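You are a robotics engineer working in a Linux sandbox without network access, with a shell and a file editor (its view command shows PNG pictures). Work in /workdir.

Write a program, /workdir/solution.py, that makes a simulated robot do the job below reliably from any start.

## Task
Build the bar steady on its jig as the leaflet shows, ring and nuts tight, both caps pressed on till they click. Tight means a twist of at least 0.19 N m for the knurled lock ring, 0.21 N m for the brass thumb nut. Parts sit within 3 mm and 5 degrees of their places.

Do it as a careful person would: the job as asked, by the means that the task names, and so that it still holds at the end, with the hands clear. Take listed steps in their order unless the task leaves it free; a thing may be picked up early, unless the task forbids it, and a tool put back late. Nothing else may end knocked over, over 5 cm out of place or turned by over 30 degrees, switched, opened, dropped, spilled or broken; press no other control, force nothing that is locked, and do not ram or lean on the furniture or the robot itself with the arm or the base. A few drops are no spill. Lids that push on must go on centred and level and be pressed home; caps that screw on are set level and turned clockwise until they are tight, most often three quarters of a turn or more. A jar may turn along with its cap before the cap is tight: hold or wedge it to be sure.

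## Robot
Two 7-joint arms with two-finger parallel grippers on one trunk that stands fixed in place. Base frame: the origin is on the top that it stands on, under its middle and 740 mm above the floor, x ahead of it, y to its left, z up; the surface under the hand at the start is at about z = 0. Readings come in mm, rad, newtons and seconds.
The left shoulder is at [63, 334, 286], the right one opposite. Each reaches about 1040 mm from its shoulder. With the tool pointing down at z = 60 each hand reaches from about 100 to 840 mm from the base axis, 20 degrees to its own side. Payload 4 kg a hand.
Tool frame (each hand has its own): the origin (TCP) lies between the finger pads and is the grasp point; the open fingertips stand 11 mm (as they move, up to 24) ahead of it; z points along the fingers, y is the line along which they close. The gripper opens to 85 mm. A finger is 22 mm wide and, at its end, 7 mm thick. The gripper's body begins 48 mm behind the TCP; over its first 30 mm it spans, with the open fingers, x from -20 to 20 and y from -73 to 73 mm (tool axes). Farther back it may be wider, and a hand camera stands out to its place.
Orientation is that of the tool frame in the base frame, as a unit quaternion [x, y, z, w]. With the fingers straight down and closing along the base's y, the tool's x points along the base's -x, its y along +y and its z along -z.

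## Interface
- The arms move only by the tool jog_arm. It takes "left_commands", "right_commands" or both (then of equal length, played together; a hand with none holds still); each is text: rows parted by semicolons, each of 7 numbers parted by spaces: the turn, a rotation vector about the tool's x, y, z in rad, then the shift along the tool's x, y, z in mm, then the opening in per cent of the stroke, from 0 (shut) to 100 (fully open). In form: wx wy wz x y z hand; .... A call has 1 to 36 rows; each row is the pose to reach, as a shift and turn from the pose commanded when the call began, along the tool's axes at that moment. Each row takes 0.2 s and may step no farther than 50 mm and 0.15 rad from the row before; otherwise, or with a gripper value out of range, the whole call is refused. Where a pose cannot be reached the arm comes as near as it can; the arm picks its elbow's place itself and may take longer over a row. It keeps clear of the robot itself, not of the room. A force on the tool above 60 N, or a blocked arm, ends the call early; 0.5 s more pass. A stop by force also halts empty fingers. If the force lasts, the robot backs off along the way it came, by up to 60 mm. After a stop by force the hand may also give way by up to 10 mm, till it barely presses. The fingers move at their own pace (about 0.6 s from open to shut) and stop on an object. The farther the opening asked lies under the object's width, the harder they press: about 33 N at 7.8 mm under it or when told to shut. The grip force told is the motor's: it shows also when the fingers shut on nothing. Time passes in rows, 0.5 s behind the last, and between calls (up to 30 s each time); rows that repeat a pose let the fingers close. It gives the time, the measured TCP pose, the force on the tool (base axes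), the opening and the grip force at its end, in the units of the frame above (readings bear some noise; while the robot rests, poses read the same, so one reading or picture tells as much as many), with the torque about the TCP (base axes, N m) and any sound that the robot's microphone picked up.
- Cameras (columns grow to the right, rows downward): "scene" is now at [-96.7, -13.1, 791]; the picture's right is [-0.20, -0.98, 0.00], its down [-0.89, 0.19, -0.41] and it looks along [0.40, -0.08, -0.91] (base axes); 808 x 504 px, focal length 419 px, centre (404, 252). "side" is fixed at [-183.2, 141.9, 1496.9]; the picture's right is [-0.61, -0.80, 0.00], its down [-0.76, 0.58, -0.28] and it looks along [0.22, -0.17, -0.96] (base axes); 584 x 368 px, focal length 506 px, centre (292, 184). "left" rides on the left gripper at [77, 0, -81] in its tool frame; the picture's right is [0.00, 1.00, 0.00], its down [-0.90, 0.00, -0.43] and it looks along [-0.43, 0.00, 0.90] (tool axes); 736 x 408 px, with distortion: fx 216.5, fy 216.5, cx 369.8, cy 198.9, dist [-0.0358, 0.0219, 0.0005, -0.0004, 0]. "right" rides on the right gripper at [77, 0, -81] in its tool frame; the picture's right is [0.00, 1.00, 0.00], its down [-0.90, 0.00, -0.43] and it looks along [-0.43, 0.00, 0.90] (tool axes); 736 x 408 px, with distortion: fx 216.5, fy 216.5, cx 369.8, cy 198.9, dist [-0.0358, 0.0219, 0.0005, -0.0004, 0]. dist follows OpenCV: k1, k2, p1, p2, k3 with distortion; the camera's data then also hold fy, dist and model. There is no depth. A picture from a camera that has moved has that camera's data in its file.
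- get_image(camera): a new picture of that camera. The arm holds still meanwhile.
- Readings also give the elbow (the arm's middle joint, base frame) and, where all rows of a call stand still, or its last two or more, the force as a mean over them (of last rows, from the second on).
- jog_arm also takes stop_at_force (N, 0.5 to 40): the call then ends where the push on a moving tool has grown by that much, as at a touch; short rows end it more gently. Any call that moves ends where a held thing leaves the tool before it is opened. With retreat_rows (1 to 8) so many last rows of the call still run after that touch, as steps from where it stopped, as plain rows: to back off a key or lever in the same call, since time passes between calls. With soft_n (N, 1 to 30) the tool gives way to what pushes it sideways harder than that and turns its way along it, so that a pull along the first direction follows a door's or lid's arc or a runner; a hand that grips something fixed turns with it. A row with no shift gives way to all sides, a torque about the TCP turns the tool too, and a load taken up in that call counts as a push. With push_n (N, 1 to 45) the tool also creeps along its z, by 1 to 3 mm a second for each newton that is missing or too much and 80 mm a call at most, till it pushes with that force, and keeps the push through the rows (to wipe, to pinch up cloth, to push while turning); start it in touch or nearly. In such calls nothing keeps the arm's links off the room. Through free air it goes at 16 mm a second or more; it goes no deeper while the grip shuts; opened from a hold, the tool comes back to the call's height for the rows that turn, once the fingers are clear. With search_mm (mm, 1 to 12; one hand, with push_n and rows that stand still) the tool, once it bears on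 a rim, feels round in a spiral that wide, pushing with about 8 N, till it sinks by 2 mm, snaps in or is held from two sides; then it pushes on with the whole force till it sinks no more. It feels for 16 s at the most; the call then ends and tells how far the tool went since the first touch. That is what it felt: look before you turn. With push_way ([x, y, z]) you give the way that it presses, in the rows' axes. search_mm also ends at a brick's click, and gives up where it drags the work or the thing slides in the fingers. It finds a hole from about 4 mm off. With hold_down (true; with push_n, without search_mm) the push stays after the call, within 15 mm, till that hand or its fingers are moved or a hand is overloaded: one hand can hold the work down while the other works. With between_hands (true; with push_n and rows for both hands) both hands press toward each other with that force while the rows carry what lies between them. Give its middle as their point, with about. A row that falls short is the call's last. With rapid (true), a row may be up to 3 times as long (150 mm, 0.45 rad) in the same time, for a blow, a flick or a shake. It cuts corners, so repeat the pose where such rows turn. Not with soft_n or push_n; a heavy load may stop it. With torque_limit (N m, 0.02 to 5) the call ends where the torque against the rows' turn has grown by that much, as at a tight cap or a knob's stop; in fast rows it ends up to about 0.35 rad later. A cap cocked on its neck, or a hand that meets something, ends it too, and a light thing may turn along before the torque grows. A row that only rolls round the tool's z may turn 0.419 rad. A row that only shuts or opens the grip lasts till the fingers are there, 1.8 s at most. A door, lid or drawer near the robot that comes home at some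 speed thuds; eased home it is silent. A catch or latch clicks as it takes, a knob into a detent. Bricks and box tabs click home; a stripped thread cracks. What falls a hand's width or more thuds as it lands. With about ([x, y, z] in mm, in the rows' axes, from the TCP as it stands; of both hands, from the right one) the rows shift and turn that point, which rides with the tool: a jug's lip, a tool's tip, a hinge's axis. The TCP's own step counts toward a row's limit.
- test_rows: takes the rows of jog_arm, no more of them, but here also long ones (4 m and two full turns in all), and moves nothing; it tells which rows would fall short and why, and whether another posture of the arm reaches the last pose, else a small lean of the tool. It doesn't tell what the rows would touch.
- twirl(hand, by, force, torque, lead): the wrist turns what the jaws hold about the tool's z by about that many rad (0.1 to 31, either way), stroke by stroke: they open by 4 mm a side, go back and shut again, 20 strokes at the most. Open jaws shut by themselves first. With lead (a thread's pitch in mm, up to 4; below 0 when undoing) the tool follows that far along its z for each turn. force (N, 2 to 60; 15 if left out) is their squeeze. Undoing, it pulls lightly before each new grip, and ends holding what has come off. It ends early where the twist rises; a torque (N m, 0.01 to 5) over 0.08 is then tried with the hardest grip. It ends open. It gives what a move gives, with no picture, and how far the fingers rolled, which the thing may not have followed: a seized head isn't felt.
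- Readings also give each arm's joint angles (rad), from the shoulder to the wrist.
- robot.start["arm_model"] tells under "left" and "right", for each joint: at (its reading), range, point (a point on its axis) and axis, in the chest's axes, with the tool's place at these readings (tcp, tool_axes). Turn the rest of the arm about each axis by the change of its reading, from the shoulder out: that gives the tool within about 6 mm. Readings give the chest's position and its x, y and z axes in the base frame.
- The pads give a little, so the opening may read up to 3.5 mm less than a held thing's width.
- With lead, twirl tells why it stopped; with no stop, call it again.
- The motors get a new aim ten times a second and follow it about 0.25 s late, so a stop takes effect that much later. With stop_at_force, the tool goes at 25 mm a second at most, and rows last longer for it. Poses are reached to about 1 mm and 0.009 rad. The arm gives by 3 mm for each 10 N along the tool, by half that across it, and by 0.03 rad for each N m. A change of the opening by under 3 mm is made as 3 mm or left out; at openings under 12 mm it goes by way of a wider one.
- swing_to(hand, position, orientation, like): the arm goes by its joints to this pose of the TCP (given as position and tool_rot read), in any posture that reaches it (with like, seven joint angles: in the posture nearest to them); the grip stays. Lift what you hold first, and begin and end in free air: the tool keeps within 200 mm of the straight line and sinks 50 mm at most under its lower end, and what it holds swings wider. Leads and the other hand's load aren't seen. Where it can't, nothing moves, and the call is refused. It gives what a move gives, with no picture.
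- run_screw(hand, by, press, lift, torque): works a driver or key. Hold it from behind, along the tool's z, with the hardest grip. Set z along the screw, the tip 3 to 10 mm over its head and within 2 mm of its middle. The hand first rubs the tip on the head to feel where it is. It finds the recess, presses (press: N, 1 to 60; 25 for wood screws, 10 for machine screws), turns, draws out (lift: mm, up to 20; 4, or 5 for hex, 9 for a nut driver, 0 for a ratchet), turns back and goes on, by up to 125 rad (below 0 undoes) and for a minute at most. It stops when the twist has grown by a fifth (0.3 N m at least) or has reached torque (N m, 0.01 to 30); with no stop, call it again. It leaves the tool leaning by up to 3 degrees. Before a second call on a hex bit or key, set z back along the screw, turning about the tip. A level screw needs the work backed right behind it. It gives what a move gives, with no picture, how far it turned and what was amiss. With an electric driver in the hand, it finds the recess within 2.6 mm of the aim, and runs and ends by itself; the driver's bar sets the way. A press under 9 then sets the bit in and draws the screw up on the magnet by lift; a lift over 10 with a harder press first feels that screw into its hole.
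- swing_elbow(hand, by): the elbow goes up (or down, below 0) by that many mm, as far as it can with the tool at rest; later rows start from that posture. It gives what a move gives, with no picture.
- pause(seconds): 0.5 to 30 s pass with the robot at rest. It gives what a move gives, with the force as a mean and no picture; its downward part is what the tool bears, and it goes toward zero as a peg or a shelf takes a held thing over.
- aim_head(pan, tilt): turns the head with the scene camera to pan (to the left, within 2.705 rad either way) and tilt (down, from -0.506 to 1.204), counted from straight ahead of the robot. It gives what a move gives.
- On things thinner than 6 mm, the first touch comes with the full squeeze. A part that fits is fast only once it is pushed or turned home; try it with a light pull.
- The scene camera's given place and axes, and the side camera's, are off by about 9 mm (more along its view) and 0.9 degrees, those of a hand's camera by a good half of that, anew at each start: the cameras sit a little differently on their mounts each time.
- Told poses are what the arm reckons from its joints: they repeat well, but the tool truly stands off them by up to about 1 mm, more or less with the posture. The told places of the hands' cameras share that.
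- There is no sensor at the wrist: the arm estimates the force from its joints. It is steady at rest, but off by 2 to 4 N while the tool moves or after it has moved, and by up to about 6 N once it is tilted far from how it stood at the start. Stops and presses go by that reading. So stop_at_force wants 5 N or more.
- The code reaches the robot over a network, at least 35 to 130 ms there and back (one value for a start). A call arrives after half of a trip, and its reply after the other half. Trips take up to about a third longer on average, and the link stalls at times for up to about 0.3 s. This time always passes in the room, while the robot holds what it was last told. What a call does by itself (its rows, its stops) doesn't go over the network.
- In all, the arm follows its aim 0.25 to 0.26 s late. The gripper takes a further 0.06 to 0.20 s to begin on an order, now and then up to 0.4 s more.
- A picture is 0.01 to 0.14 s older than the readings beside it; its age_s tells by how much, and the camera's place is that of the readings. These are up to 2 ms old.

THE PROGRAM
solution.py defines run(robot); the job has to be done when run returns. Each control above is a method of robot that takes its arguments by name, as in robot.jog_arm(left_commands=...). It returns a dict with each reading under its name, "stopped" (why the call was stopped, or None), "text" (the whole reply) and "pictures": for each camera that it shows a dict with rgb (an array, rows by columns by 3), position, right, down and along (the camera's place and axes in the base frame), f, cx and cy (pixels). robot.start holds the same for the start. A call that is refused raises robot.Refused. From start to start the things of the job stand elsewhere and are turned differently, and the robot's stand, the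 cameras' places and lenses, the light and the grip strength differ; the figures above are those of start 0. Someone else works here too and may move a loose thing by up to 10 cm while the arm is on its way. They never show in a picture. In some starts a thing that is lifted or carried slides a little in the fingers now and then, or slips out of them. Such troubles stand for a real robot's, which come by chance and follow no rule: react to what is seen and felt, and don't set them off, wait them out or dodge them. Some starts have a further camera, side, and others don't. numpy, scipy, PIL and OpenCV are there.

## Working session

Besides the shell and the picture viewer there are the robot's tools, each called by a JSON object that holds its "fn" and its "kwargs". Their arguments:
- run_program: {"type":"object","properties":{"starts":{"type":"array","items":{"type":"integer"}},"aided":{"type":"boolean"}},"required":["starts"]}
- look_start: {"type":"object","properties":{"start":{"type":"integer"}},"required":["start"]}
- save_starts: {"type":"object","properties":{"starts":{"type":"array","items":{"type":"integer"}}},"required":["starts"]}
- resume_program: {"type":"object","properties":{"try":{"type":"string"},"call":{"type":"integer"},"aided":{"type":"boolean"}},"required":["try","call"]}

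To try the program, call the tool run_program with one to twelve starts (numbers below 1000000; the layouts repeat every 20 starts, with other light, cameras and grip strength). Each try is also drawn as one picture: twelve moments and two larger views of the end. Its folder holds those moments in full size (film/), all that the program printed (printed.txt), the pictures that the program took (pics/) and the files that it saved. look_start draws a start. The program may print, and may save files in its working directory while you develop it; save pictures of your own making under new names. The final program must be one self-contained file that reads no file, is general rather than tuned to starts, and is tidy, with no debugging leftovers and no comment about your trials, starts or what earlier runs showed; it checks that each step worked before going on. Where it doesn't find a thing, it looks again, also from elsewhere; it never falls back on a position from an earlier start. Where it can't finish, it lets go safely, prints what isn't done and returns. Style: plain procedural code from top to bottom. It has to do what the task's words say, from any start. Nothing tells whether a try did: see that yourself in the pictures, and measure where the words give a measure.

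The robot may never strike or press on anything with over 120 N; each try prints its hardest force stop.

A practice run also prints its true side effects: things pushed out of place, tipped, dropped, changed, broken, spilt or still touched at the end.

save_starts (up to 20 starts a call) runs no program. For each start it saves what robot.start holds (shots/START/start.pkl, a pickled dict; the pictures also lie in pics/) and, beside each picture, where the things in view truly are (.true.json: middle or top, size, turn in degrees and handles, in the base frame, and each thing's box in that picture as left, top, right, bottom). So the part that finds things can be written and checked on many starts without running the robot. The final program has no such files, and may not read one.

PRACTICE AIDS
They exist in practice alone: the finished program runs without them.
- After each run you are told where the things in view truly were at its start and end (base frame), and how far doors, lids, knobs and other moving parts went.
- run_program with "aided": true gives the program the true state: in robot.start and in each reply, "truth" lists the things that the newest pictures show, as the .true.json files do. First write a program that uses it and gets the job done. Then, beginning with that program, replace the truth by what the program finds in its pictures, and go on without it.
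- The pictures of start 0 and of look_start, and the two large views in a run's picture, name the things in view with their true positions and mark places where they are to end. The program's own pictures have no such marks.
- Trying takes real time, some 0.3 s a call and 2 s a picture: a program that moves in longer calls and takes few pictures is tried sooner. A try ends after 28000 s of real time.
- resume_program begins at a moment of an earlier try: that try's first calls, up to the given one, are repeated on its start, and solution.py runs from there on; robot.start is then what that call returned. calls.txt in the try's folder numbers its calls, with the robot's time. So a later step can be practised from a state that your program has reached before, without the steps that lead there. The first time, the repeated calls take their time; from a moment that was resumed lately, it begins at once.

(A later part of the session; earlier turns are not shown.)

```bash
cd /workdir; cat src/p3_parts.py src/p5_look.py
```

```text
# ---------------------------------------------------------------- the parts
# A part's frame has its origin under its middle. The housing's x leads away from the grease lug.

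def drum(radius, high):
    """Balls that fill a round part."""
    size = min(radius, high / 2, 12) + 1
    count = int(7 * (radius + 1 - size) / size) + 1
    places = np.vstack([ring_points(radius + 1 - size, z, count) for z in np.unique([size - 1, high + 1 - size])])
    return np.column_stack([places, np.full(len(places), size)])


def kind_of_part(width, high, hold, share, stencil, outline, balls=None, period=0):
    """`hold` is the fingertips' height on the part, `share` how much of its outline shows as edges, and `period`
    the turn after which it looks the same (0: any)."""
    return SimpleNamespace(width=width, high=high, hold=hold, share=share, stencil=stencil, outline=np.vstack(outline),
                           balls=drum(width / 2, high) if balls is None else balls, period=period)


def halo(radius, high):
    """Points just round the picture of a round part whose x leads toward the camera."""
    points = ring_points(radius, 0, 16)
    return points + high * UP * (points[:, :1] < 0)


def rims(foot, high, *radii):
    """The edges of a round part: the circles on its top, and the foot of its outer wall."""
    return [arc(radius, high, high) for radius in radii] + [arc(radii[0], np.nan, foot)]


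HOLES = grid([-40.6, -13.5, 13.5, 40.6], [0], [8])
ARM_EDGES = np.vstack([side((34, -13), (68, -13), 10, 10, 8), side((68, 13), (34, 13), 10, 10, 8),
                       arc(13, 10, 10, 70, 0, -90, 90)])
KINDS = {
    "sleeve": kind_of_part(
        25, 70, 45, 0.7,
        [("brass", ring_points(11.2, 70)), ("dark", ring_points(6, 70, 6)), ("not bench", ring_points(14, 3)),
         ("not blue", ring_points(14, 3)), ("bench", np.vstack([halo(21, 0)[[0, 1, 2, 3, 4, 12, 13, 14, 15]]])),
         ("bench", np.vstack([halo(17.5, 70)[5:12], grid([0], [-17.5, 17.5], [35, 52, 70])]))],
        [arc(12.5, 70, 70), arc(10, 70, 70), arc(16, np.nan, 1.5)], chain((0, 0, 8), (0, 0, 60), 15, 5)),
    "housing": kind_of_part(
        58.5, 50, 28, 0.75,
        [("paint", ring_points(26.5, 50)), ("blue", ring_points(26.5, 30)), ("not bench", three_times(grid([45, 60, 75], [-7, 7], [10]))),
         ("bench", three_times(grid([58, 72], [-24, 24], [5]))), ("not bench", np.array([[-42, 0, 10], [-50, 0, 16]])),
         ("bench", three_times(grid([-45, -55], [0], [10]))[2:]), ("nipple", grid([-50], [0], [14, 20]))],
        [arc(29.3, 50, 50), arc(23.7, 50, 50)] + [turned(ARM_EDGES, heading) for heading in ARM_HEADINGS],
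        np.vstack([drum(29.3, 50), [-48, 0, 5, 13]] + [chain(arm / 2, arm, 14, 4) for arm in three_times(STUD + 2 * UP)]),
        360),
    "bearing": kind_of_part(
        47, 12, 5, 0.85,
        [("red", ring_points(18, 12)), ("not red", ring_points(7, 12, 6)), ("bench", halo(29, 12))],
        rims(0, 12, 23.5, 20.8, 15.2, 12.6)),
    "spacer": kind_of_part(
        47, 12, 5, 0.6,
        [("black", ring_points(21.2, 12)), ("bench", grid([0, 6], [-6, 6], [12])), ("bench", halo(28.5, 12))],
        [arc(23.5, 12, 0), arc(19, 0, 12)]),
    "lock ring": kind_of_part(
        56, 18, 4, 0.85,
        [("steel", ring_points(24, 18)), ("steel", ring_points(17, 18)), ("bench", halo(33, 18))],
        rims(6, 18, 28, 13)),
    "link": kind_of_part(
        25, 8, 0.5, 0.9,
        [("paint", grid([-27, 0, 27], [0], [8])), ("paint", grid([-45, -20, 20, 45], [-8.5, 8.5], [8])), ("dot", HOLES),
         ("not blue", grid([-40, -20, 0, 20, 40], [-20, 20], [4])), ("not blue", grid([-62, 62], [-5, 5], [4]))],
        [side((-40, -12.5), (40, -12.5), 8, 8, 14), side((40, 12.5), (-40, 12.5), 8, 8, 14),
         arc(12.5, 8, 8, 40.8, 0, -90, 90), arc(12.5, 8, 8, -40.8, 0, 90, 270)] + [arc(4.35, 8, 8, x) for x in HOLES[:, 0]],
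        grid(np.linspace(-47, 47, 11), [-6.5, 6.5], [1.5], [6.5]), 180),
    "nut": kind_of_part(
        28, 16, 3, 0.8,
        [("brass", ring_points(9.5, 16)), ("dot", ring_points(1, 16, 4)), ("bench", halo(19, 16))],
        rims(5, 16, 14, 4.2)),
    "red cap": kind_of_part(
        14, 15, 5, 0.75,
        [("red", ring_points(3.5, 15, 6)), ("red", ring_points(3.5, 7, 6)), ("bench", halo(12, 15))],
        rims(0, 15, 7)),
    "yellow cap": kind_of_part(
        27, 20, 10, 0.75,
        [("yellow", ring_points(9.5, 20)), ("not dot", ring_points(1, 20, 4)), ("bench", halo(18.5, 20))],
        rims(8, 20, 13.4)),
}


def balls_of(thing):
    return balls_at(thing.pose, KINDS[thing.kind].balls)


def clouds_of(kind, pose):
    """Clouds of points that outline a part."""
    part = KINDS[kind]
    if kind == "link":
        return [from_frame(pose, grid([-55, 55], [-14, 14], [0, 9]))]
    clouds = [np.vstack([ring_points(part.width / 2 + 3, z) for z in (0, part.high + 1)])]
    if kind == "housing":
        clouds += [grid([20, 85], [-15, 15], [0, 14]) @ about_z(heading).T for heading in ARM_HEADINGS]
    return [from_frame(pose, cloud) for cloud in clouds]


def things_balls(but=None):
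    """The balls of all that is known to stand on the bench and on the jig."""
    return np.vstack([job.rest] + [balls_of(thing) for thing in job.loose + job.built if thing is not but])


def overlap(thing, second):
    return gap_between(balls_of(thing), balls_of(second)) < 0


def fit_part(view, kind, pose):
    """A part fitted to the edges near a pose, on the level that suits them best."""
    part, fits = KINDS[kind], []
    for level in (REST_HIGH, 0.0) if kind == "link" else (0.0,):
        sight = pose[:3] + part.high * UP - view.place
        around = grid(np.linspace(-6, 6, 17), np.linspace(-6, 6, 17), [0]) + sight * (level - pose[2]) / sight[2]
        start = [*sharpest(view, part.outline, about_z(pose[3]), pose[:3] + around), pose[3]]
        fits.append(fit_pose(view, part.outline, start, (2, 2, 1e-3, 3 if part.period else 1e-3), (2, 2, 1.5)))
    return max(fits, key=lambda fit: fit[1])


def find_parts(view, spots):
    """The parts that a picture shows on some spots of the bench, the likeliest first."""
    found, kept = [], []
    toward = np.degrees(np.arctan2(*(view.place - spots)[:, 1::-1].T))
    for kind, part in KINDS.items():
        poses = np.column_stack([spots + (REST_HIGH / 2 * UP if kind == "link" else 0), toward])
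        if part.period:
            poses = poses[likeness(view, [("paint", np.array([[0, 0, 8]]))] if kind == "link" else part.stencil[:1], poses) > 0.5]
            poses = (poses[:, None] + grid([0], [0], [0], np.arange(0, part.period, 7.5))).reshape(-1, 4)
        scores = likeness(view, part.stencil, poses)
        for _ in range(5):
            if not len(scores) or scores.max() < 0.65:
                break
            pose, score = best_pose(view, part.stencil, poses[[scores.argmax()]], 3, 7.5 * bool(part.period))
            if score > 0.84:
                fitted, share = fit_part(view, kind, pose)
                found.append(SimpleNamespace(kind=kind, pose=fitted, doubt=4 * (1 - score) + 2 * max(part.share - share, 0)))
            scores[np.linalg.norm(poses[:, :2] - pose[:2], axis=1) < 30] = 0
    for thing in sorted(found, key=lambda thing: thing.doubt):
        if thing.doubt < 0.7 and not any(overlap(thing, better) for better in kept):
            kept.append(thing)
    return kept


def holds_on(hand, kind, pose, things, headings=None, tilts=(0,), play=PLAY):
    """The ways in which a hand can come to a part standing at a pose and hold it, the easiest first."""
    part = KINDS[kind]
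    if headings is None:
        headings = pose[3] + np.arange(0, 360, 180 if kind == "link" else 15)
    headings, tilts = grid(headings, tilts).T
    axes = pointing_down(headings, tilts)
    corner = 1.5 + 11 * np.abs(np.sin(np.radians(tilts))) - min(pose[2], 5)
    places = pose[:3] + np.maximum(part.hold, corner)[:, None] * UP - fingertip(part.width) * axes[:, :, 2]
    joints, ok = inverse(hand, np.vstack([places, places - BACK * axes[:, :, 2]]), np.vstack([axes, axes]))
    near, far = np.split(joints, 2)
    ok = np.all(np.split(ok, 2), 0) & (np.abs(near - far).max(1) < 1.0)
    holds = []
    for k in np.flatnonzero(ok):
        gap = clearance(hand, np.linspace(near[k], far[k], 6), hand_balls(part.width + play), things).min()
        tried = sum(hand == by and np.linalg.norm(places[k] - place) < 30 and np.abs(axes[k] - turn).max() < 0.5
                    for by, place, turn in job.failed)
        cost = (abs(tilts[k]) / 10 + (tilts[k] < 0) + 4 * ramp(gap, 20, 0) + 2 * ramp(abs(near[k, 5]), 0.25, 0.05)
                + 0.2 * abs(near[k, 6] - joints_now(hand)[6]) + 2 * ramp(abs(near[k, 6]), 2.4, 3)
                + 3 * ramp(abs(near[k, 0]), 1.6, 2.4) + 8 * tried)
        if gap > 0:
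            holds.append(SimpleNamespace(hand=hand, place=places[k], axes=axes[k], heading=headings[k], tilt=tilts[k],
                                         roll=near[k, 6], cost=cost))
    return sorted(holds, key=lambda hold: hold.cost)
# ---------------------------------------------------------------- looking

BENCH = np.stack(np.meshgrid(np.arange(*BENCH_X, 4), np.arange(*BENCH_Y, 4), 0, indexing="ij"), -1)[:, :, 0]


def roomy(hand, places, axes, margin=25):
    """Which of some tool poses the hand can take with room to spare."""
    joints, ok = inverse(hand, places, axes)
    return ok & (clearance(hand, joints, hand_balls(STROKE), things_balls()) > margin)


def parking_place(hand):
    """A folded pose on an arm's own side, as far from the jig and the other arm as the room allows."""
    bearings = np.arange(-165, 166, 15)
    places, axes = round_base(hand, bearings, 250, 400), pointing_down(bearings)
    sectors = ndimage.label(roomy(hand, places, axes, 30))[0]
    if not sectors.any():
        raise Trouble(f"there is no room to put the {hand} arm away")
    bearing = np.degrees(joints_now(hand)[0]) * job.arms[hand].axes[0, 2]
    near = sectors[np.where(sectors > 0, np.abs(bearings - bearing), np.inf).argmin()]
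    away = np.linalg.norm(places - job.jig[:3], axis=1) + np.linalg.norm(places - job.arms[other(hand)].points[0], axis=1)
    best = np.where(sectors == near, away, 0).argmax()
    return places[best], axes[best]


def park(hand):
    if not job.parked[hand]:
        job.parking[hand] = job.parking.get(hand) or parking_place(hand)
        swing(hand, *job.parking[hand])
        job.parked[hand], job.idle[hand] = True, arm_now(hand)


def go(hand, place, axes):
    """Brings a hand to a pose, with the other arm out of its way."""
    park(other(hand))
    job.parked[hand] = False
    swing(hand, place, axes)


def own_hand(hand):
    """Clouds of points that outline the fingers and the palm of a hand."""
    half, tip = width_now(hand) / 2, fingertip(width_now(hand))
    finger = np.vstack([grid([-12, 12], [half - 1, half + 9], [tip + 1, tip - 38]), grid([-14, 14], [half + 18], [tip - 38])])
    knuckle = np.vstack([grid([-15, 15], [half - 1, half + 18], [tip - 34]), grid([-20, 20], [0, 0.46 * half + 52], [-52])])
    clouds = [finger, knuckle, finger * [1, -1, 1], knuckle * [1, -1, 1], grid([-22, 22], [-45, 45], [-42, -52])]
    return [cloud @ axes_now(hand).T + place_now(hand) for cloud in clouds]


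def picture(camera):
    view = view_of(job.robot.get_image(camera=camera)["pictures"][camera], job.fix[camera])
    add_plain_layers(view)
    return without(view, own_hand(camera)) if camera in HANDS else view


def bench_spots():
    return from_frame(job.jig, BENCH.reshape(-1, 3))


def open_bench(view):
    """Adds the colour layers to a view. Returns which spots of the bench it shows, and which with something on them."""
    plate = grid(PLATE_X, PLATE_Y, [0, PLATE_TOP])
    leaflet = np.vstack([grid(np.linspace(x, LEAFLET_DEEP, 6), np.linspace(-LEAFLET_HALF, LEAFLET_HALF, 9), [z])
                         for z in np.linspace(0, LEAFLET_HIGH, 6) for x in [z * np.tan(LEAFLET_LEAN)]])
    bodies = np.vstack([MAST[:-5] - [0, 0, 0, 6]] + [arm_now(hand)[:23] - [0, 0, 0, 6] for hand in HANDS])
    view.open = outside_of(view, [from_frame(job.jig, plate), from_frame(on_pose(job.jig, job.leaflet), leaflet),
                                  *as_clouds(bodies), *built_clouds()])
    view.range = min(2.7 * view.f, 1.6 * view.place[2])
    pixel = pixels_of(view, bench_spots() + 8 * UP)
    shown = view.open[pixel] & (np.linalg.norm(bench_spots() - view.place, axis=1) < view.range)
    green = shown & (view.layers["green"][pixel] > 0.5)
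    add_colour_layers(view, np.median(view.rgb[pixel][green] if green.sum() > 50 else view.rgb.reshape(-1, 3), 0))
    view.layers["bench"][~view.open] = 0.75
    view.layers["steel"][~view.open] = 0.2
    view.layers["brass"][~view.open] *= 0.8
    view.layers["paint"][~view.open] = view.layers["blue"][~view.open]
    return shown.reshape(BENCH.shape[:2]), (shown & (view.layers["not bench"][pixel] > 0.45)).reshape(BENCH.shape[:2])


def built_clouds():
    return [cloud for thing in job.built for cloud in clouds_of(thing.kind, thing.pose)]


def look(camera):
    """Takes a picture, and brings what is known of the bench and its loose parts up to date with it."""
    view = picture(camera)
    shown, taken = open_bench(view)
    found = find_parts(view, bench_spots()[(shown & ndimage.maximum_filter(taken, 11)).ravel()])

    def is_outdated(thing):
        balls = balls_of(thing)
        in_view = (view.open[pixels_of(view, as_clouds(balls).reshape(-1, 3))].all()
                   and np.linalg.norm(thing.pose[:3] - view.place) < 0.9 * view.range)
        return in_view or any(overlap(thing, new) or (new.kind == thing.kind and np.linalg.norm((new.pose - thing.pose)[:2]) < 35)
                              for new in found)

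    job.loose = found + [thing for thing in job.loose if not is_outdated(thing)]
    job.bare[shown], job.unseen[ndimage.minimum_filter(shown, 9)] = ~taken[shown], False
    return found


def look_from_above():
    """Looks the bench over with the scene camera, both arms being out of the way."""
    for hand in HANDS:
        park(hand)
    for pan in (-1.0, 1.0, 0.0):
        noted(job.robot.aim_head(pan=pan, tilt=1.15))
        look("scene")


def look_for(kind):
    """Looks from above, and then with the hands wherever the bench has not been seen, till a part of a kind shows."""
    job.unseen = np.ones(BENCH.shape[:2], bool)
    look_from_above()
    bearings, radii, turns = grid(np.arange(-160, 161, 20), [210, 330, 450, 570], [0, 180]).T
    axes, lookouts = pointing_down(bearings + turns), []
    for hand in HANDS:
        places = round_base(hand, bearings, radii[:, None], 230)
        lookouts += [(hand, places[k], axes[k]) for k in np.flatnonzero(roomy(hand, places, axes, 30))]
    middles = np.array([place + 30 * turn[:, 0] for _, place, turn in lookouts])
    offsets = bench_spots()[:, :2] - middles[:, None, :2]
    in_sight = (np.abs(offsets @ np.array([turn[:2, :2] for _, _, turn in lookouts])) < [130, 230]).all(2)
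    likely = ramp(np.linalg.norm(bench_spots() - job.jig[:3], axis=1), 700, 300) * (room_gap(np.column_stack([bench_spots(), np.zeros(BENCH[..., 0].size)])) > 20)
    for _ in range(18):
        if any(thing.kind == kind for thing in job.loose):
            return
        best = (in_sight @ (likely * (job.unseen.ravel() + 0.03))).argmax()
        likely[in_sight[best]] *= 0.4
        with suppress(Trouble):
            go(*lookouts[best])
            look(lookouts[best][0])
    raise Trouble(f"no {kind} is to be seen", 5)


def jig_views(hand, count):
    """Tool poses, as unlike each other as can be, from which a hand's camera sees the jig."""
    headings, tilts, distances = grid(np.arange(0, 360, 30), [-20, 0, 20], [130, 210]).T
    axes = pointing_down(headings, tilts)
    places = job.jig[:3] - 25 * axes[:, :, 0] - distances[:, None] * axes[:, :, 2]
    ok = roomy(hand, places, axes, 35) & (np.abs(inverse(hand, places, axes)[0][:, 6]) < 2.6)
    traits = np.column_stack([axes[:, :2, 1], tilts / 50, distances / 130])[ok]
    chosen = [0]
    while len(chosen) < min(count, ok.sum()):
        chosen.append(np.linalg.norm(traits[:, None] - traits[chosen], axis=2).min(1).argmax())
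    chosen = np.flatnonzero(ok)[chosen] if ok.any() else np.zeros(0, int)
    chosen = chosen[np.argsort(inverse(hand, places[chosen], axes[chosen])[0][:, 6])]
    return list(zip(places[chosen], axes[chosen]))


def find_workplace():
    """Finds the jig and the leaflet with the scene camera."""
    for pan in (None, 0.0, 0.5, -0.5, 1.0, -1.0):
        if pan is not None:
            noted(job.robot.aim_head(pan=pan, tilt=1.1))
        view = picture("scene")
        jig, score = find_jig(view)
        if score > 0.6:
            job.leaflet, job.jig = find_leaflet(view, jig)[0], jig * [1, 1, 0, 1]
            return
    raise Trouble("the jig is not to be seen")


def calibrate():
    """Measures on the jig how each camera sits on its mount, and where the jig stands."""
    fits = []
    for hand in HANDS:
        views, poses = [], []
        for place, axes in jig_views(hand, 5):
            with suppress(Trouble):
                go(hand, place, axes)
                view = picture(hand)
                pose, score = find_jig(view, job.jig)
                if score > 0.5:
                    views.append(view)
                    poses.append(pose)
        if views:
            job.fix[hand], pose, share = fit_camera(views, poses)
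            fits.append((len(views) * share, pose))
    if not fits:
        raise Trouble("neither hand's camera gets to see the jig")
    job.jig = max(fits, key=lambda fit: fit[0])[1]
    for hand in HANDS:
        park(hand)
    view = picture("scene")
    pose, score = find_jig(view, job.jig)
    if score > 0.6:
        job.fix["scene"] = fit_camera([view], [pose], job.jig)[0]
```

```bash
cd /workdir; cat src/p6_fetch.py src/p7_fit.py src/p8_run.py
```

```text
# ---------------------------------------------------------------- fetching
# `job.grip` is the pose of the held part in the level frame of the tool that holds it.

def tool_pose(hand):
    return np.array([*place_now(hand), heading_of(axes_now(hand))])


def held_pose(hand):
    return on_pose(tool_pose(hand), job.grip)


def note_grip(hand, kind, pose):
    job.grip = np.array([*into_frame(tool_pose(hand), pose[:3]), pose[3] - tool_pose(hand)[3]])
    balls = balls_at(pose, KINDS[kind].balls)
    job.load[hand] = np.column_stack([(balls[:, :3] - place_now(hand)) @ axes_now(hand), balls[:, 3]])


def has_hold(hand, kind):
    return -3.5 < width_now(hand) - KINDS[kind].width < 2


def let_go(hand, play=14):
    set_opening(hand, width_now(hand) + play)
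    job.load[hand], job.held = np.zeros((0, 4)), None


def draw_back(hand, distance=BACK):
    return move(hand, place_now(hand) - distance * axes_now(hand)[:, 2], axes_now(hand))


def feel_to(hand, place, axes):
    """Moves the tool to a place, or until it bears on something; returns how far it stays from the place."""
    left = np.linalg.norm(place - place_now(hand))
    while True:
        stopped = move(hand, place, axes, step=5, stop_at_force=7)["stopped"]
        before, left = left, np.linalg.norm(place - place_now(hand))
        if not stopped or left < 1.5 or before - left < 1.5:
            return left


def shift_in_fingers(view, hand, way, low, high):
    """How far the held part sits along a way from where it is thought to, and how well the edges bear that out."""
    outline, pose = KINDS[job.held.kind].outline, held_pose(hand)
    turn, across = about_z(pose[3]), axes_now(hand)[:, 1]
    start = sharpest(view, outline, turn, pose[:3] + np.arange(low, high, 0.5)[:, None] * way)
    (along, _), share = fit_outline(outline, lambda trial: [(view, turn, start + trial @ [way, across])], (0, 0), (2, 1), (2, 1.5))
    return (start - pose[:3]) @ way + along, share


def come_close(hold, thing):
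    """Brings a hand before a part and looks at it from there. Returns the hold and the part as now seen."""
    for _ in range(3):
        go(hold.hand, hold.place - BACK * hold.axes[:, 2], hold.axes)
        alike = [new for new in look(hold.hand) if new.kind == thing.kind and np.linalg.norm((new.pose - thing.pose)[:2]) < 40]
        if not alike:
            job.loose = [old for old in job.loose if old is not thing]
            raise Trouble(f"the {thing.kind} is not where it was seen")
        new = min(alike, key=lambda new: np.linalg.norm((new.pose - thing.pose)[:2]))
        turn = wrapped(new.pose[3] - thing.pose[3], KINDS[new.kind].period) if KINDS[new.kind].period else 0
        holds = holds_on(hold.hand, new.kind, new.pose, things_balls(new), [hold.heading + turn], [hold.tilt])
        if not holds:
            raise Trouble(f"there is no room to take the {thing.kind} from this side")
        if np.linalg.norm(holds[0].place - hold.place) < 15 and abs(turn) < 10:
            return holds[0], new
        hold, thing = holds[0], new
    raise Trouble(f"the {thing.kind} does not stay where it is seen")


def pick_up(hold, thing):
    hand, kind = hold.hand, thing.kind
    job.failed.append((hand, hold.place, hold.axes))
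    hold, thing = come_close(hold, thing)
    set_opening(hand, KINDS[kind].width + PLAY)
    if not can_move(hand, hold.place, hold.axes):
        raise Trouble(f"the {hand} hand does not reach the {kind}")
    move(hand, hold.place - 75 * hold.axes[:, 2], hold.axes)
    job.low = hand
    if any(feel_to(hand, hold.place - short * hold.axes[:, 2], hold.axes) > 3 for short in (8, 0)):
        raise Trouble(f"the hand met something on its way to the {kind}")
    set_opening(hand, 0)
    job.held = SimpleNamespace(kind=kind, hand=hand, tilt=hold.tilt)
    note_grip(hand, kind, thing.pose)
    job.grip[1] = 0
    shift, share = shift_in_fingers(picture(hand), hand, about_z(hold.heading)[:, 0], -6, 6)
    trace("grip", kind, shift=shift, share=share, tilt=hold.tilt)
    if not has_hold(hand, kind) or (abs(shift) > 4 and not hold.tilt):
        let_go(hand, PLAY)
        draw_back(hand)
        job.low = None
        look(hand)
        raise Trouble(f"the fingers did not close on the middle of the {kind}")
    job.grip[0] += shift * (not hold.tilt)
    job.failed.pop()
    job.loose = [old for old in job.loose if old is not thing]
    if thing.pose[2] > REST_HIGH - 2 and kind == "link":
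        job.rest = np.vstack([job.rest, balls_of(thing) - [0, 0, 8, 0]])
    draw_back(hand)
    job.low = None
    if not has_hold(hand, kind):
        raise Trouble(f"the {kind} slipped out of the fingers")


def free_spot(takers):
    """A pose on the bare bench where the held part can be set down and one of some hands can take it from above."""
    kind, hand = job.held.kind, job.held.hand
    room = 4 * ndimage.distance_transform_edt(np.pad(ndimage.median_filter(job.bare, 3), 1))[1:-1, 1:-1]
    spots, room = from_frame(job.jig, BENCH[::6, ::6].reshape(-1, 3)), room[::6, ::6].ravel()
    size = np.linalg.norm(KINDS[kind].balls[:, :2], axis=1).max() + 12
    reach = np.max([np.abs(np.linalg.norm(spots - round_base(side, [0], 0, 0), axis=1) - 460) for side in {hand, takers[0]}], 0)
    merit = np.minimum(room - size, 50) - 0.4 * np.maximum(reach - 120, 0) - 0.03 * np.linalg.norm(spots - job.jig[:3], axis=1)
    things = things_balls()
    for k in [k for k in np.argsort(-merit) if room[k] > size + 8][:60]:
        for hold in holds_on(hand, kind, np.array([*spots[k], 0]), things, np.arange(0, 360, 30), [job.held.tilt])[:4]:
            pose = np.array([*spots[k], hold.heading + job.grip[3]])
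            if gap_between(balls_at(pose, KINDS[kind].balls), things) > 15 and any(holds_on(taker, kind, pose, things) for taker in takers):
                return pose, hold
    raise Trouble(f"there is no free spot for the {kind}")


def set_down(takers):
    """Stands the held part on a free spot of the bench."""
    kind, hand = job.held.kind, job.held.hand
    pose, hold = free_spot(takers)
    place = pose[:3] - about_z(hold.heading) @ job.grip[:3]
    go(hand, place - BACK * hold.axes[:, 2], hold.axes)
    if not has_hold(hand, kind):
        raise Trouble(f"the {kind} slipped out of the fingers")
    job.low = hand
    move(hand, place + 30 * UP, hold.axes)
    feel_to(hand, place - 4 * UP, hold.axes)
    let_go(hand, PLAY)
    job.loose.append(SimpleNamespace(kind=kind, pose=pose, doubt=0))
    draw_back(hand)
    job.low = None


def fetch(kind, seat, placings):
    """Ends with a part of a kind held from above, in a way that suits one of the holds `placings` at its seat.

    A part that can't be taken so where it lies is first carried to a free spot.
    """
    period, takers = KINDS[kind].period, list(dict.fromkeys(hold.hand for hold in placings))

    def cost(hold, thing):
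        suits = [placing.cost for placing in placings if placing.hand == hold.hand and not hold.tilt
                 and (period < 360 or abs(wrapped(placing.heading - seat[3] - hold.heading + thing.pose[3])) < 5)]
        return hold.cost + 2 * thing.doubt + min(suits + [placings[0].cost + 6]), bool(suits)

    for _ in range(3):
        if not any(thing.kind == kind for thing in job.loose):
            look_for(kind)
        options = [(*cost(hold, thing), hold, thing) for thing in job.loose if thing.kind == kind for hand in HANDS
                   for hold in holds_on(hand, kind, thing.pose, things_balls(thing), tilts=TILTS)]
        if not options:
            job.loose = [thing for thing in job.loose if thing.kind != kind]
            raise Trouble(f"neither hand can take the {kind} where it lies")
        _, suits, hold, thing = min(options, key=lambda option: option[0])
        pick_up(hold, thing)
        if suits:
            return
        set_down(takers)
    raise Trouble(f"no hand gets a hold on the {kind} that suits its place")


# ---------------------------------------------------------------- putting parts on

def step_of(kind, place, heading, entry, seat, lead=0.0):
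    """A part's final pose on the jig, the height at which its foot meets the work, and at which it is let go."""
    return SimpleNamespace(kind=kind, pose=np.array([*place, heading], float), entry=entry, seat=seat, lead=lead,
                           clicks=kind.endswith("cap"))


STEPS = [
    step_of("sleeve", 12 * UP, 0, 34, 12),
    step_of("housing", 12 * UP, 0, 82, 12),
    step_of("bearing", 20 * UP, 0, 82, 57),
    step_of("spacer", 32 * UP, 0, 82, 57),
    step_of("bearing", 44 * UP, 0, 82, 57),
    step_of("lock ring", 57 * UP, 0, 82, 61, 1.5),
    *[step_of("link", about_z(turn) @ (STUD + PILLAR) / 2 + 22 * UP, turn + 90, 36, 22) for turn in ARM_HEADINGS],
    *[step_of("nut", about_z(turn) @ STUD + 30 * UP, 0, 36, 36, 1.25) for turn in ARM_HEADINGS],
    step_of("red cap", NIPPLE + 30 * UP, 0, 38, 30),
    step_of("yellow cap", 74 * UP, 0, 82, 74),
]


def seat_of(step, jig):
    """The pose in which a step's part is let go. Parts on the housing follow its turn between the jig's pins."""
    pose = np.array([*step.pose[:2], step.seat, step.pose[3]])
    return on_pose(jig, on_pose(np.array([0, 0, 0, job.housing_turn]), pose))


def placings_for(step, hands=HANDS):
    holds = [hold for hand in hands for hold in holds_on(hand, step.kind, seat_of(step, job.jig), things_balls(), play=12)]
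    if step.lead:
        holds = [hold for hold in holds if with_stroke(hold, holds) >= 30]
    if not holds:
        raise Trouble(f"no hand gets to the place of the {step.kind}")
    return sorted(holds, key=lambda hold: hold.cost)


def with_stroke(hold, holds):
    """Notes and returns how far a hand can turn clockwise from a hold; a short stroke makes the hold dearer."""
    hold.stroke = 0
    while hold.stroke < 165 and any(
            then.hand == hold.hand and abs(wrapped(hold.heading - hold.stroke - 15 - then.heading)) < 1
            and abs(abs(then.roll - hold.roll) - np.radians(hold.stroke + 15)) < 0.5 and abs(then.roll) < 2.75 for then in holds):
        hold.stroke += 15
    hold.cost += (165 - hold.stroke) / 20
    return hold.stroke


def jig_in(view, kind, pose):
    """The jig's pose as a hand's picture shows it round what is built and round one more part."""
    clear = without(view, built_clouds() + clouds_of(kind, pose))
    jig, share = fit_pose(clear, jig_outline(), job.jig, (2, 2, 2, 0.5), (3, 2, 1.5))
    return jig if share > 0.4 else job.jig


def measure(hand):
    """Measures in one picture how far the held part has slid in the fingers; returns the jig's pose in that picture."""
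    view = picture(hand)
    slide, share = shift_in_fingers(view, hand, UP, -14, 3)
    if share > 0.35 and abs(slide) > 1.2:
        job.grip[2] += slide
    jig = jig_in(view, job.held.kind, held_pose(hand))
    trace("measure", job.held.kind, slide=slide, share=share, jig=jig - job.jig)
    return jig


def tool_for(hold, seat, height):
    """The tool's place and axes, much as in a hold, that bring the held part over its seat with its foot at a height."""
    period = KINDS[job.held.kind].period
    heading = hold.heading + (wrapped(seat[3] - hold.heading - job.grip[3], period) if period else 0)
    return np.array([*seat[:2], height]) - about_z(heading) @ job.grip[:3], pointing_down(heading)


def push(hand, force, **extras):
    return jog(hand, [[0] * 6] * 3, push_n=force, **extras)


def put_on(step, hold):
    """Brings the held part over its place and lowers it to its seat, feeling for the way in where it meets a rim."""
    hand, kind = hold.hand, step.kind

    def is_home():
        trace("touch", kind, miss=held_pose(hand)[:3] - seat[:3], sounds=job.sounds)
        if not has_hold(hand, kind):
            raise Trouble(f"the {kind} slipped out of the fingers")
        return "snap" in job.sounds if step.clicks else held_pose(hand)[2] < seat[2] + 2.5

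    go(hand, hold.place + BACK * UP, hold.axes)
    job.low, seat = hand, seat_of(step, job.jig)
    for _ in range(2):
        move(hand, *tool_for(hold, seat, step.entry + 17), step=25)
        if not has_hold(hand, kind):
            raise Trouble(f"the {kind} slipped out of the fingers")
        seat, job.sounds = seat_of(step, measure(hand)), ""
        move(hand, *tool_for(hold, seat, step.entry + 5))
        if feel_to(hand, *tool_for(hold, seat, seat[2] - 5)) < 1.5 and step.lead:
            raise Trouble(f"the {kind} does not meet its thread")
        if is_home():
            return
        for extras in ({}, {"search_mm": 4}):
            push(hand, 16 if step.clicks else 11, **extras)
            if is_home():
                return
        move(hand, place_now(hand) + (step.entry + 8 - held_pose(hand)[2]) * UP, axes_now(hand), step=10)
    raise Trouble(f"the {kind} does not go on", 2)


def roll(hand, angle, sink=0.0):
    """Turns the tool clockwise about its axis while it sinks; returns the twist that it reads at the end."""
    shares = np.linspace(0, 1, int(abs(angle) / 0.41) + 2)[1:]
    return jog(hand, [[0, 0, share * angle, 0, 0, share * sink] for share in shares])[hand + "_moment"][2]


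def screw_on(step, hold):
    """Runs the held part down its thread stroke by stroke, till the fingers slip on it with their hardest grip."""
    hand, stroke, middle = hold.hand, np.radians(hold.stroke), place_now(hold.hand) + about_z(hold.heading) @ job.grip[:3] * [1, 1, 0]
    travel, pitch, parts = step.seat - step.pose[2], step.lead / (2 * np.pi), int(np.ceil(stroke / 0.75))
    rolled, twists, running = 0.0, [], []
    while rolled * pitch < travel + 3.5 * step.lead:
        if rolled:
            roll(hand, -stroke)
            move(hand, middle - min(rolled * pitch, travel) * UP, hold.axes)
            set_opening(hand, 0)
            if not has_hold(hand, step.kind):
                let_go(hand, PLAY)
                raise Trouble(f"the {step.kind} is gone from its thread")
        twists += [roll(hand, stroke / parts, stroke / parts * pitch * (rolled * pitch < travel)) for _ in range(parts)]
        rolled += stroke
        let_go(hand, 11)
        if rolled * pitch < travel - 0.7 * step.lead:
            running = list(twists)
        elif rolled * pitch > travel + 0.9 * step.lead:
            trace("twist", step.kind, turns=rolled / 2 / np.pi, twist=np.mean(twists[-12:]) - np.mean(running), free=np.mean(running))
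            if np.mean(twists[-12:]) - np.mean(running) > 0.12:
                return
    raise Trouble(f"the {step.kind} does not get tight", 3)


def tamp(step, hand):
    """Makes sure with the fingertips that a part let go in the housing's bore has gone down below its rim."""
    draw_back(hand, 24)
    set_opening(hand, 36)
    place = np.array([*place_now(hand)[:2], HOUSING_TOP + fingertip(36)])
    feel_to(hand, place - 3 * UP, axes_now(hand))
    trace("tamp", step.kind, miss=place_now(hand)[2] - place[2])
    if place_now(hand)[2] > place[2] + 2.5:
        push(hand, 15)
        trace("tamp", step.kind, miss=place_now(hand)[2] - place[2])
    if place_now(hand)[2] > place[2] + 2.5:
        raise Trouble(f"the {step.kind} sticks in the housing's mouth", 10)


def check(step, hand):
    """Looks at a part that has been put on, and notes it as built."""
    view, part = picture(hand), KINDS[step.kind]
    jig = jig_in(view, step.kind, on_pose(job.jig, step.pose))
    wanted = on_pose(jig, on_pose(np.array([0, 0, 0, job.housing_turn]), step.pose))
    pose, share = fit_pose(view, part.outline, wanted, (2, 2, 2, 2 if part.period else 1e-3), (2, 2, 1.5))
    trace("check", step.kind, miss=pose - wanted, share=share)
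    if step.kind == "housing":
        job.housing_turn = np.clip(pose[3] - jig[3], -1.5, 1.5)
    job.built.append(SimpleNamespace(kind=step.kind, pose=on_pose(job.jig, step.pose)))


def do_step(step):
    placings, seat = placings_for(step), seat_of(step, job.jig)
    fetch(step.kind, seat, placings)
    hand, period = job.held.hand, KINDS[step.kind].period
    hold = min((hold for hold in placings_for(step, [hand])
                if not period or abs(wrapped(hold.heading + job.grip[3] - seat[3], period)) < 10), key=lambda hold: hold.cost, default=None)
    if hold is None:
        raise Trouble(f"the {step.kind} is not held as its place needs")
    put_on(step, hold)
    if step.lead:
        screw_on(step, hold)
    else:
        let_go(hand, 11)
    if step.kind in ("bearing", "spacer"):
        tamp(step, hand)
    draw_back(hand, 70)
    job.low = None
    check(step, hand)


# ---------------------------------------------------------------- the job

PATIENCE = 5


def begin(robot):
    start = robot.start
    chest, chest_axes = np.array(start["chest position"], float), np.array(start["chest axes"], float)
    vars(job).update(robot=robot, now=start, sounds="", chance=np.random.default_rng(0), arms={}, parking={},
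                     loose=[], built=[], failed=[], rest=np.array([[0, 0, -1e3, 1]]), held=None, low=None, housing_turn=0.0,
                     bare=np.zeros(BENCH.shape[:2], bool), unseen=np.ones(BENCH.shape[:2], bool),
                     parked=dict.fromkeys(HANDS, False), opening=dict.fromkeys(HANDS, STROKE),
                     load=dict.fromkeys(HANDS, np.zeros((0, 4))), fix=dict.fromkeys(HANDS + ("scene",), np.zeros(7)))
    for hand in HANDS:
        model = {name: np.array(value, float) for name, value in start["arm_model"][hand].items()}
        job.arms[hand] = SimpleNamespace(at=model["at"], range=model["range"], points=model["point"] @ chest_axes + chest,
                                         axes=model["axis"] @ chest_axes, tcp=model["tcp"] @ chest_axes + chest,
                                         tool_axes=(model["tool_axes"] @ chest_axes).T)
    job.idle = {hand: arm_now(hand) for hand in HANDS}


def clear_up():
    """After a mishap: draws the hand back from the work, and sets down what it still holds."""
    if job.held and not has_hold(job.held.hand, job.held.kind):
        let_go(job.held.hand)
    if job.low:
        draw_back(job.low)
        job.low = None
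    if job.held:
        set_down([job.held.hand])


def with_retries(step):
    patience = PATIENCE
    while True:
        try:
            clear_up()
            return do_step(step)
        except Trouble as trouble:
            patience -= trouble.weight
            if patience <= 0:
                raise
            print(f"{trouble}; trying again")


def run(robot):
    begin(robot)
    try:
        find_workplace()
        calibrate()
        for step in STEPS:
            with_retries(step)
    except (Trouble, robot.Refused) as trouble:
        print(f"Stopped: {trouble}. Not done:", ", ".join(step.kind for step in STEPS[len(job.built):]))
    for hand in HANDS * hasattr(job, "jig"):
        with suppress(Trouble, robot.Refused):
            clear_up()
            park(hand)
```

```bash
cd /workdir; cat dev/build.sh dev/rec.py dev/m_full.py dev/lib.py dev/t_det.py dev/t_plan.py dev/lg.sh dev/t_truth.py dev/t_hand2.py; grep -n "truncated" -r src | head; sed -n 205,212p src/p1_cam.py
```

```text
#!/bin/bash
# build.sh [main]  -> solution.py
cd /workdir
if [ -z "$1" ]; then cat src/p*.py > solution.py; else cat src/p*.py dev/rec.py dev/$1.py > solution.py; fi
python3 -m py_compile solution.py && wc -l solution.py


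# ================================================================ DEV
import pickle, time
np.set_printoptions(precision=2, suppress=True, linewidth=200)
NAMES={'bronze sleeve':'sleeve','blue steady housing':'housing','ball bearing':'bearing','black spacer ring':'spacer','short link':'link','knurled lock ring':'lock ring','brass thumb nut':'nut','yellow dust cap':'yellow cap','red grease cap':'red cap'}
def true_thing(t):
    k=NAMES[t['name']]; p=np.array([*t['centre'][:2],t['foot_top_z'][0],t['yaw']],float)
    if k=='housing':
        p[3]+=90; p[:3]=from_frame(p,[-12,0,0])
    return SimpleNamespace(kind=k,pose=p)
class Rec:
    def __init__(s, robot):
        s.r=robot; s.start=robot.start; s.Refused=robot.Refused; s.n=0; s.k=0; s.tag=''; s.truth=robot.start.get('truth'); s.log=open('log.txt','w'); s.t=0
        s.keep(robot.start,'start')
    def keep(s,r,tag):
        for cam,p in r.get('pictures',{}).items():
            q=dict(p); q['png']=cv2.imencode('.png',q.pop('rgb'))[1]
            now=getattr(job,'now',r)
            pickle.dump(dict(cam=cam,pic=q,truth=r.get('truth'),tag=tag,call=s.n,now={k:v for k,v in now.items() if k not in('pictures','text','truth','arm_model')},
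                 jig=getattr(job,'jig',None),leaflet=getattr(job,'leaflet',None),fix=dict(getattr(job,'fix',{})),state={k:getattr(job,k,None) for k in ('grip','held','built','loose','housing_turn')}),open('p%03d.pkl'%s.k,'wb')); s.k+=1
    def __getattr__(s,name):
        def call(**kw):
            t0=time.time()
            try: r=getattr(s.r,name)(**kw)
            except s.Refused as e:
                s.log.write('%d %s REFUSED %s %s\n'%(s.n,name,kw,e)); s.log.flush(); print('REFUSED',name,e); raise
            s.n+=1
            if 'truth' in r and r.get('pictures'): s.truth=r['truth']
            if name in('get_image','aim_head'): s.keep(r,s.tag)
            h=kw.get('hand') or ('left' if 'left_commands' in kw else 'right')
            line='%d %s %s'%(s.n,name,{k:v for k,v in kw.items() if 'commands' not in k and k not in('like','orientation','position')})
            if name=='get_image': line+=' p%03d %s'%(s.k-1,s.tag)
            elif name=='test_rows': line+=' '+r['text'][:200]
            elif h+'_position' in r:
                line+=' %s t%.1f %s F%s M%s w%.1f g%.0f j%s'%(h[0],r['time'],r[h+'_position'],r[h+'_ft_force'],r[h+'_moment'],r[h+'_width'],r[h+'_finger_force'],np.array(r[h+'_joint angles']))
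                if 'like' in kw: line+=' dj %.2f dp %.1f'%(np.abs(np.array(kw['like'])-r[h+'_joint angles']).max(),np.linalg.norm(np.array(kw['position'])-r[h+'_position']))
                ex={k[:70]:(v[:160] if isinstance(v,str) else v) for k,v in r.items() if not k.startswith(('left_','right_','chest','head','left j','right j')) and k not in ('time','text','truth','pictures') and v is not None}
                if ex: line+=' '+str(ex)
            s.log.write(line+' [%.1f]\n'%(time.time()-t0)); s.log.flush()
            return r
        return call
def trace(what,kind='',**kw):
    line='## %s %s '%(what,kind)+' '.join('%s=%s'%(k,np.round(v,2) if not isinstance(v,str) else v) for k,v in kw.items())
    job.robot.log.write(line+'\n'); job.robot.log.flush()
def tagged(name):
    f=globals()[name]
    def g(*a,**k):
        old=job.robot.tag; job.robot.tag=name+' '+' '.join(x if isinstance(x,str) else getattr(x,'kind','') for x in a)
        job.robot.log.write('>> '+job.robot.tag+' '+' '.join('%s h%.0f t%.0f c%.1f s%s'%(x.hand,x.heading,x.tilt,x.cost,getattr(x,'stroke','')) for x in a if hasattr(x,'cost'))+'\n')
        try: return f(*a,**k)
        except Trouble as e:
            job.robot.log.write('!! %s: %s\n'%(name,e)); raise
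        finally: job.robot.tag=old
    globals()[name]=g
for n in ('calibrate','look_for','come_close','pick_up','set_down','put_on','measure','check','screw_on','do_step'): tagged(n)
real_run=run
def run(robot):
    rb=Rec(robot)
    try: real_run(rb)
    finally:
        if hasattr(job,'now'): print('built',len(job.built),'t',job.now['time'],'calls',rb.n)
import pickle,json,time,sys,glob,os
exec(''.join(open(f).read() for f in sorted(glob.glob('/workdir/src/p*.py'))))
exec(open('/workdir/dev/rec.py').read())
sys.path.insert(0,'/workdir/dev'); from mont import mont
def loadp(f):
    d=pickle.load(open(f,'rb')); d['pic']['rgb']=cv2.imdecode(d['pic']['png'],1); d['file']=f; return d
def allp(pat,tag=''):
    out=[]
    for f in sorted(glob.glob(pat)):
        d=pickle.load(open(f,'rb'))
        if d['tag'].startswith(tag): out.append(loadp(f))
    return out
def crop(im,c,r=60,k=2):
    x,y=int(c[0]),int(c[1]); p=cv2.copyMakeBorder(im,r,r,r,r,cv2.BORDER_CONSTANT)
    x=np.clip(x,0,im.shape[1]-1); y=np.clip(y,0,im.shape[0]-1)
    return cv2.resize(p[y:y+2*r,x:x+2*r],None,fx=k,fy=k,interpolation=cv2.INTER_CUBIC)
def setup(d):
    s=int(d['file'].split('start')[1].split('/')[0])
    st=pickle.load(open(f'/workdir/shots/{s%20}/start.pkl','rb'))
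    if not hasattr(job,'arms'): begin(SimpleNamespace(start=st))
    job.now=d['now']; job.jig=d['jig']; job.leaflet=d['leaflet']
def mkview(d,fix=None):
    setup(d); v=view_of(d['pic'],fix); add_plain_layers(v)
    return without(v,own_hand(d['cam'])) if d['cam'] in HANDS else v
def calib(run,show=False):
    out={}
    for h in HANDS:
        D=[d for d in allp(run+'/p*.pkl','jig') if d['cam']==h]
        V=[mkview(d) for d in D]; R=[find_jig(v,d['jig']) for v,d in zip(V,D)]
        ok=[k for k,r in enumerate(R) if r[1]>0.5]
        if not ok: continue
        fix,jig,share=fit_camera([V[k] for k in ok],[R[k][0] for k in ok]); out[h]=(fix,jig)
        if show: print(run,h,np.array([r[1] for r in R]),'fix',np.degrees(fix[:3]),fix[3:6],'%.4f'%fix[6],'jig',jig,'%.2f'%share)
    return out
exec(open('dev/lib.py').read())
import collections
runs=sys.argv[1:]
ST=collections.defaultdict(list); FP=[]; MISS=[]; T=[]; ALL=[]; WORST=[]
for run in runs:
    C=calib(run)
    D=allp(run+'/p*.pkl')
    for d in D:
        if d['jig'] is None or not d['truth']: continue
        if d['cam'] in HANDS and (d['cam'] not in C or 'start15' in run and d['cam']=='right'): continue
        if d['cam'] in C: d['jig']=C[d['cam']][1]
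        else: d['jig']=find_jig(mkview(d),d['jig'])[0] if d['cam']=='scene' else d['jig']
        v=mkview(d,C[d['cam']][0] if d['cam'] in C else None)
        t=time.time(); job.built=d.get('state',{}).get('built') or []; sh,tk=open_bench(v); F=find_parts(v,bench_spots()[(sh & ndimage.maximum_filter(tk, 11)).ravel()]); T.append(time.time()-t)
        TR=[true_thing(t) for t in d['truth'] if t['name'] in NAMES]
        tol=40 if d['cam']=='scene' else 14
        for f in F:
            m=[t for t in TR if t.kind==f.kind and np.linalg.norm(t.pose[:2]-f.pose[:2])<tol]
            f.ok=bool(m)
            if m and KINDS[f.kind].period and abs(wrapped(m[0].pose[3]-f.pose[3],KINDS[f.kind].period))>15: f.ok=False
            near=d['tag']=='near '+f.kind and np.linalg.norm(project(v,f.pose[:3])-[370,170])<60
            f.score=1-f.doubt; f.share=abs(f.pose[2]-m[0].pose[2]) if m else 0; f.coarse=f.pose
            ALL.append((f.kind,f.ok,'near' if near else 'scene' if d['cam']=='scene' else 'far',f.doubt,f.share,*((f.pose-m[0].pose)[[0,1]] if m else (0,0)),wrapped(f.pose[3]-m[0].pose[3],KINDS[f.kind].period or 1e-9) if m else 0))
            if near and m and np.hypot(*(f.pose-m[0].pose)[:2])>1.9:
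                im=cv2.resize(d['pic']['rgb'],None,fx=4,fy=4,interpolation=cv2.INTER_CUBIC)
                for P,col in ((f.pose,(255,255,0)),(m[0].pose,(255,0,255))):
                    for q in project(v,from_frame(P,find_edges(v,KINDS[f.kind].outline,about_z(P[3]),P[:3],2)[0])): cv2.circle(im,tuple(np.round((q+.5)*4-.5).astype(int)),1,col,-1)
                WORST.append(crop(im,4*project(v,f.pose[:3]+8*UP),120,1)); print(d['file'],f.kind,f.pose-m[0].pose,f.coarse-m[0].pose,'tilt %.0f'%np.degrees(np.arccos(-axes_now(d['cam'])[2,2])),C[d['cam']][0][3:6])
            if not f.ok:
                sup=[]
                if not sup: FP.append((f.score,f.kind[:6]+' %.1f'%f.share,d['file'],crop(d['pic']['rgb'],project(v,f.pose[:3]+8*UP),30,2)))
        for t in TR:
            px=pixels_of(v,from_frame(t.pose,ring_points(KINDS[t.kind].width/2,5)))
            rng=np.linalg.norm(t.pose[:3]-v.place)
            if not v.open[px].all() or rng>min(2.6*v.f,1.55*v.place[2]): continue
            m=[f for f in F if f.ok and t.kind==f.kind and np.linalg.norm(t.pose[:2]-f.pose[:2])<tol]
            sc=m[0].score if m else 0
            near=d['tag']=='near '+t.kind and np.linalg.norm(project(v,t.pose[:3])-[370,170])<60
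            ST[t.kind,'near' if near else 'scene' if d['cam']=='scene' else 'far'].append(sc)
            if sc<(0.4 if near else 0.01): MISS.append((sc,t.kind+(' NEAR' if near else ''),d['file'],crop(d['pic']['rgb'],project(v,t.pose[:3]+8*UP),30,2)))
for k in KINDS:
    for w in ('near','far','scene'):
        a=np.array([x[3:] for x in ALL if x[0]==k and x[1] and x[2]==w]); b=np.array([x[3:] for x in ALL if x[0]==k and not x[1] and x[2]==w])
        if len(a): print('%-10s %-5s TP n%3d doubt'%(k,w,len(a)),np.percentile(a[:,0],[50,90,100]),'dz',(a[:,1]>2).sum(),'err',np.percentile(np.hypot(a[:,2],a[:,3]),[50,100]),'ang %.1f'%np.abs(a[:,4]).max(),end=' | ')
        if len(b): print('FP n%d'%len(b),np.sort(b[:,0])[:5],end='')
        print()
print('time',np.mean(T),np.max(T))
def show(L,out):
    ims=[]
    for sc,k,f,im in L[:48]:
        im=im.copy(); cv2.putText(im,'%s %.2f'%(k,sc),(1,10),0,0.38,(255,255,0)); cv2.putText(im,f.split('start')[1][:-4],(1,116),0,0.38,(255,255,0)); ims.append(im)
    if ims: mont(ims,out,cols=12)
FP.sort(key=lambda x:-x[0]); MISS.sort(key=lambda x:('NEAR' not in x[1],x[0])); print(len(FP),len(MISS))
show(FP,'tmp/a.png'); show(MISS,'tmp/b.png')

if WORST: mont(WORST[:12],'tmp/c.png',cols=6)
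import pickle,json,time,sys,glob
exec(''.join(open(f).read() for f in sorted(glob.glob('src/p*.py'))))
np.set_printoptions(precision=2,suppress=True,linewidth=200)
NAMES={'bronze sleeve':'sleeve','blue steady housing':'housing','ball bearing':'bearing','black spacer ring':'spacer','short link':'link','knurled lock ring':'lock ring','brass thumb nut':'nut','yellow dust cap':'yellow cap','red grease cap':'red cap'}
def true_thing(t):
    k=NAMES[t['name']]; p=np.array([*t['centre'][:2],t['foot_top_z'][0],t['yaw']],float)
    if k=='housing':
        p[3]+=90; p[:3]=from_frame(p,[-12,0,0])
    return SimpleNamespace(kind=k,pose=p)
class Fake:
    class Refused(Exception): pass
    def __init__(s,st): s.start=st; s.n=0
    def swing_to(s,hand,position,orientation,like):
        s.n+=1; r=dict(job.now); r[hand+'_position']=position; r[hand+'_tool_rot']=orientation; r[hand+'_joint angles']=like; return r
J=pickle.load(open('tmp/jigs.pkl','rb'))
if __name__=='__main__':
  for s in range(20):
    st=pickle.load(open(f'shots/{s}/start.pkl','rb')); rb=Fake(st); begin(rb); job.jig,job.leaflet=J[s]
    T={}
    for f in glob.glob(f'shots/{s}/pics/*.true.json'):
        for t in json.load(open(f))['things']:
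            if t['name'] in NAMES: T[(t['name'],tuple(t['centre']))]=t
    job.loose=[true_thing(t) for t in T.values()]
    t0=time.time()
    for h in HANDS:
        assert np.abs(forward(h,joints_now(h)[None])[3][0]-axes_now(h)).max()<0.02
        park(h)
    print(s,'park',rb.n,[place_now(h) for h in HANDS])
    out=[]
    for th in job.loose:
        best=[]
        for h in HANDS:
            park(other(h))
            H=holds_on(h,th.kind,th.pose,things_balls(th),tilts=(0,15,30,45,-15,-30,-42))
            if H: 
                n=rb.n
                try: go(h,H[0].place-BACK*H[0].axes[:,2],H[0].axes)
                except Trouble as e: print(e)
                best.append('%s%d/%d/%d'%(h[0],H[0].tilt,H[0].gap,rb.n-n))
        if not best or not any(b[1]=='0' for b in best): out.append('%s%s:%s'%(th.kind,th.pose[:2],best))
    print('   ',out,rb.n,'%.1f'%(time.time()-t0))
#!/bin/bash
# lg.sh run from to : compact log lines by call number
awk -v a=$2 -v b=$3 '/^[0-9]+ /{n=$1} n>=a && n<=b' runs/$1/log.txt | sed "s/ j\[[^]]*\]//; s/{'hand': '[a-z]*'}//; s/jog_arm {}/jog/; s/, /,/g; s/dj .*dp [0-9.]*//; s/ \[[0-9.]*\]$//; s/the force on the tool changed.*//" | cut -c1-${4:-200}
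exec(open('dev/lib.py').read())
# history of true poses (only changes)
last={}
for f in sorted(glob.glob('runs/'+sys.argv[1]+'/p*.pkl')):
    d=pickle.load(open(f,'rb'))
    for t in d['truth'] or []:
        if len(sys.argv)>2 and sys.argv[2] not in t['name']: continue
        k=(t['name'],tuple(t['centre']),t['tilt'])
        if k not in last: print(f[-8:-4],d['call'],d['tag'],t['name'],t['centre'],'tilt',t['tilt'],'yaw',t['yaw'],t['foot_top_z'])
        last[k]=1
exec(open('dev/t_hand.py').read().split('if __name__')[0])
import collections
R=collections.defaultdict(list)
for run in sys.argv[1:]:
    for d in allp(run+'/p*.pkl','measure'):
        v=restore(d); h=d['cam']; kind=d['tag'].split(' ',2)[2]; pose=held_pose(h); part=KINDS[kind]
        T=[t for t in d['truth'] if NAMES.get(t['name'])==kind]
        if not T: continue
        t=min(T,key=lambda t:np.linalg.norm(np.array(t['centre'])-pose[:3]))
        tp=true_thing(t).pose; tp[2]=t['centre'][2]-part.high/2
        tr=(tp[:3]-pose[:3])@about_z(tool_pose(h)[3])
        Rz=about_z(tool_pose(h)[3]); out=part.outline[np.isfinite(part.outline[:,4])]
        res=[]
        for ax,rng in ((0,np.arange(-8,8.1,.5)),(2,np.arange(-12,6,.5))):
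            e=np.eye(3)[ax]@Rz.T
            s0=sharpest(v,out,about_z(pose[3]),pose[:3]+rng[:,None]*e)
            val,sh=fit_outline(out,lambda x:[(v,about_z(pose[3]),s0+x[0]*e+x[1]*Rz[:,1])],[0,0],[2,1],(2,1.5))
            res+=[(s0-pose[:3])@e+val[0],val[1],sh]
        R[kind].append('%s %s %s true%s tilt%d  x-fit %.1f y%.1f (%.2f)  z-fit %.1f y%.1f (%.2f)'%(run[-7:],d['file'][-8:-4],h[0],np.round(tr,1),t['tilt'],*res))
for k in R:
    print(k); print('\n'.join(R[k][:14]))
    return shifts[np.sqrt(np.linalg.norm(ahead - behind, axis=2)).sum(1).argmax()]


# ---------------------------------------------------------------- the jig and the leaflet

SCREWS = grid([-105.8, 84.8], [-107.8, 107.8], [PLATE_TOP])
PINS = three_times([[48.0, 18.4, PLATE_TOP], [48.0, -18.4, PLATE_TOP]])
THICK_PINS = grid([25.0], [-43.3, 43.3], [PLATE_TOP])
```

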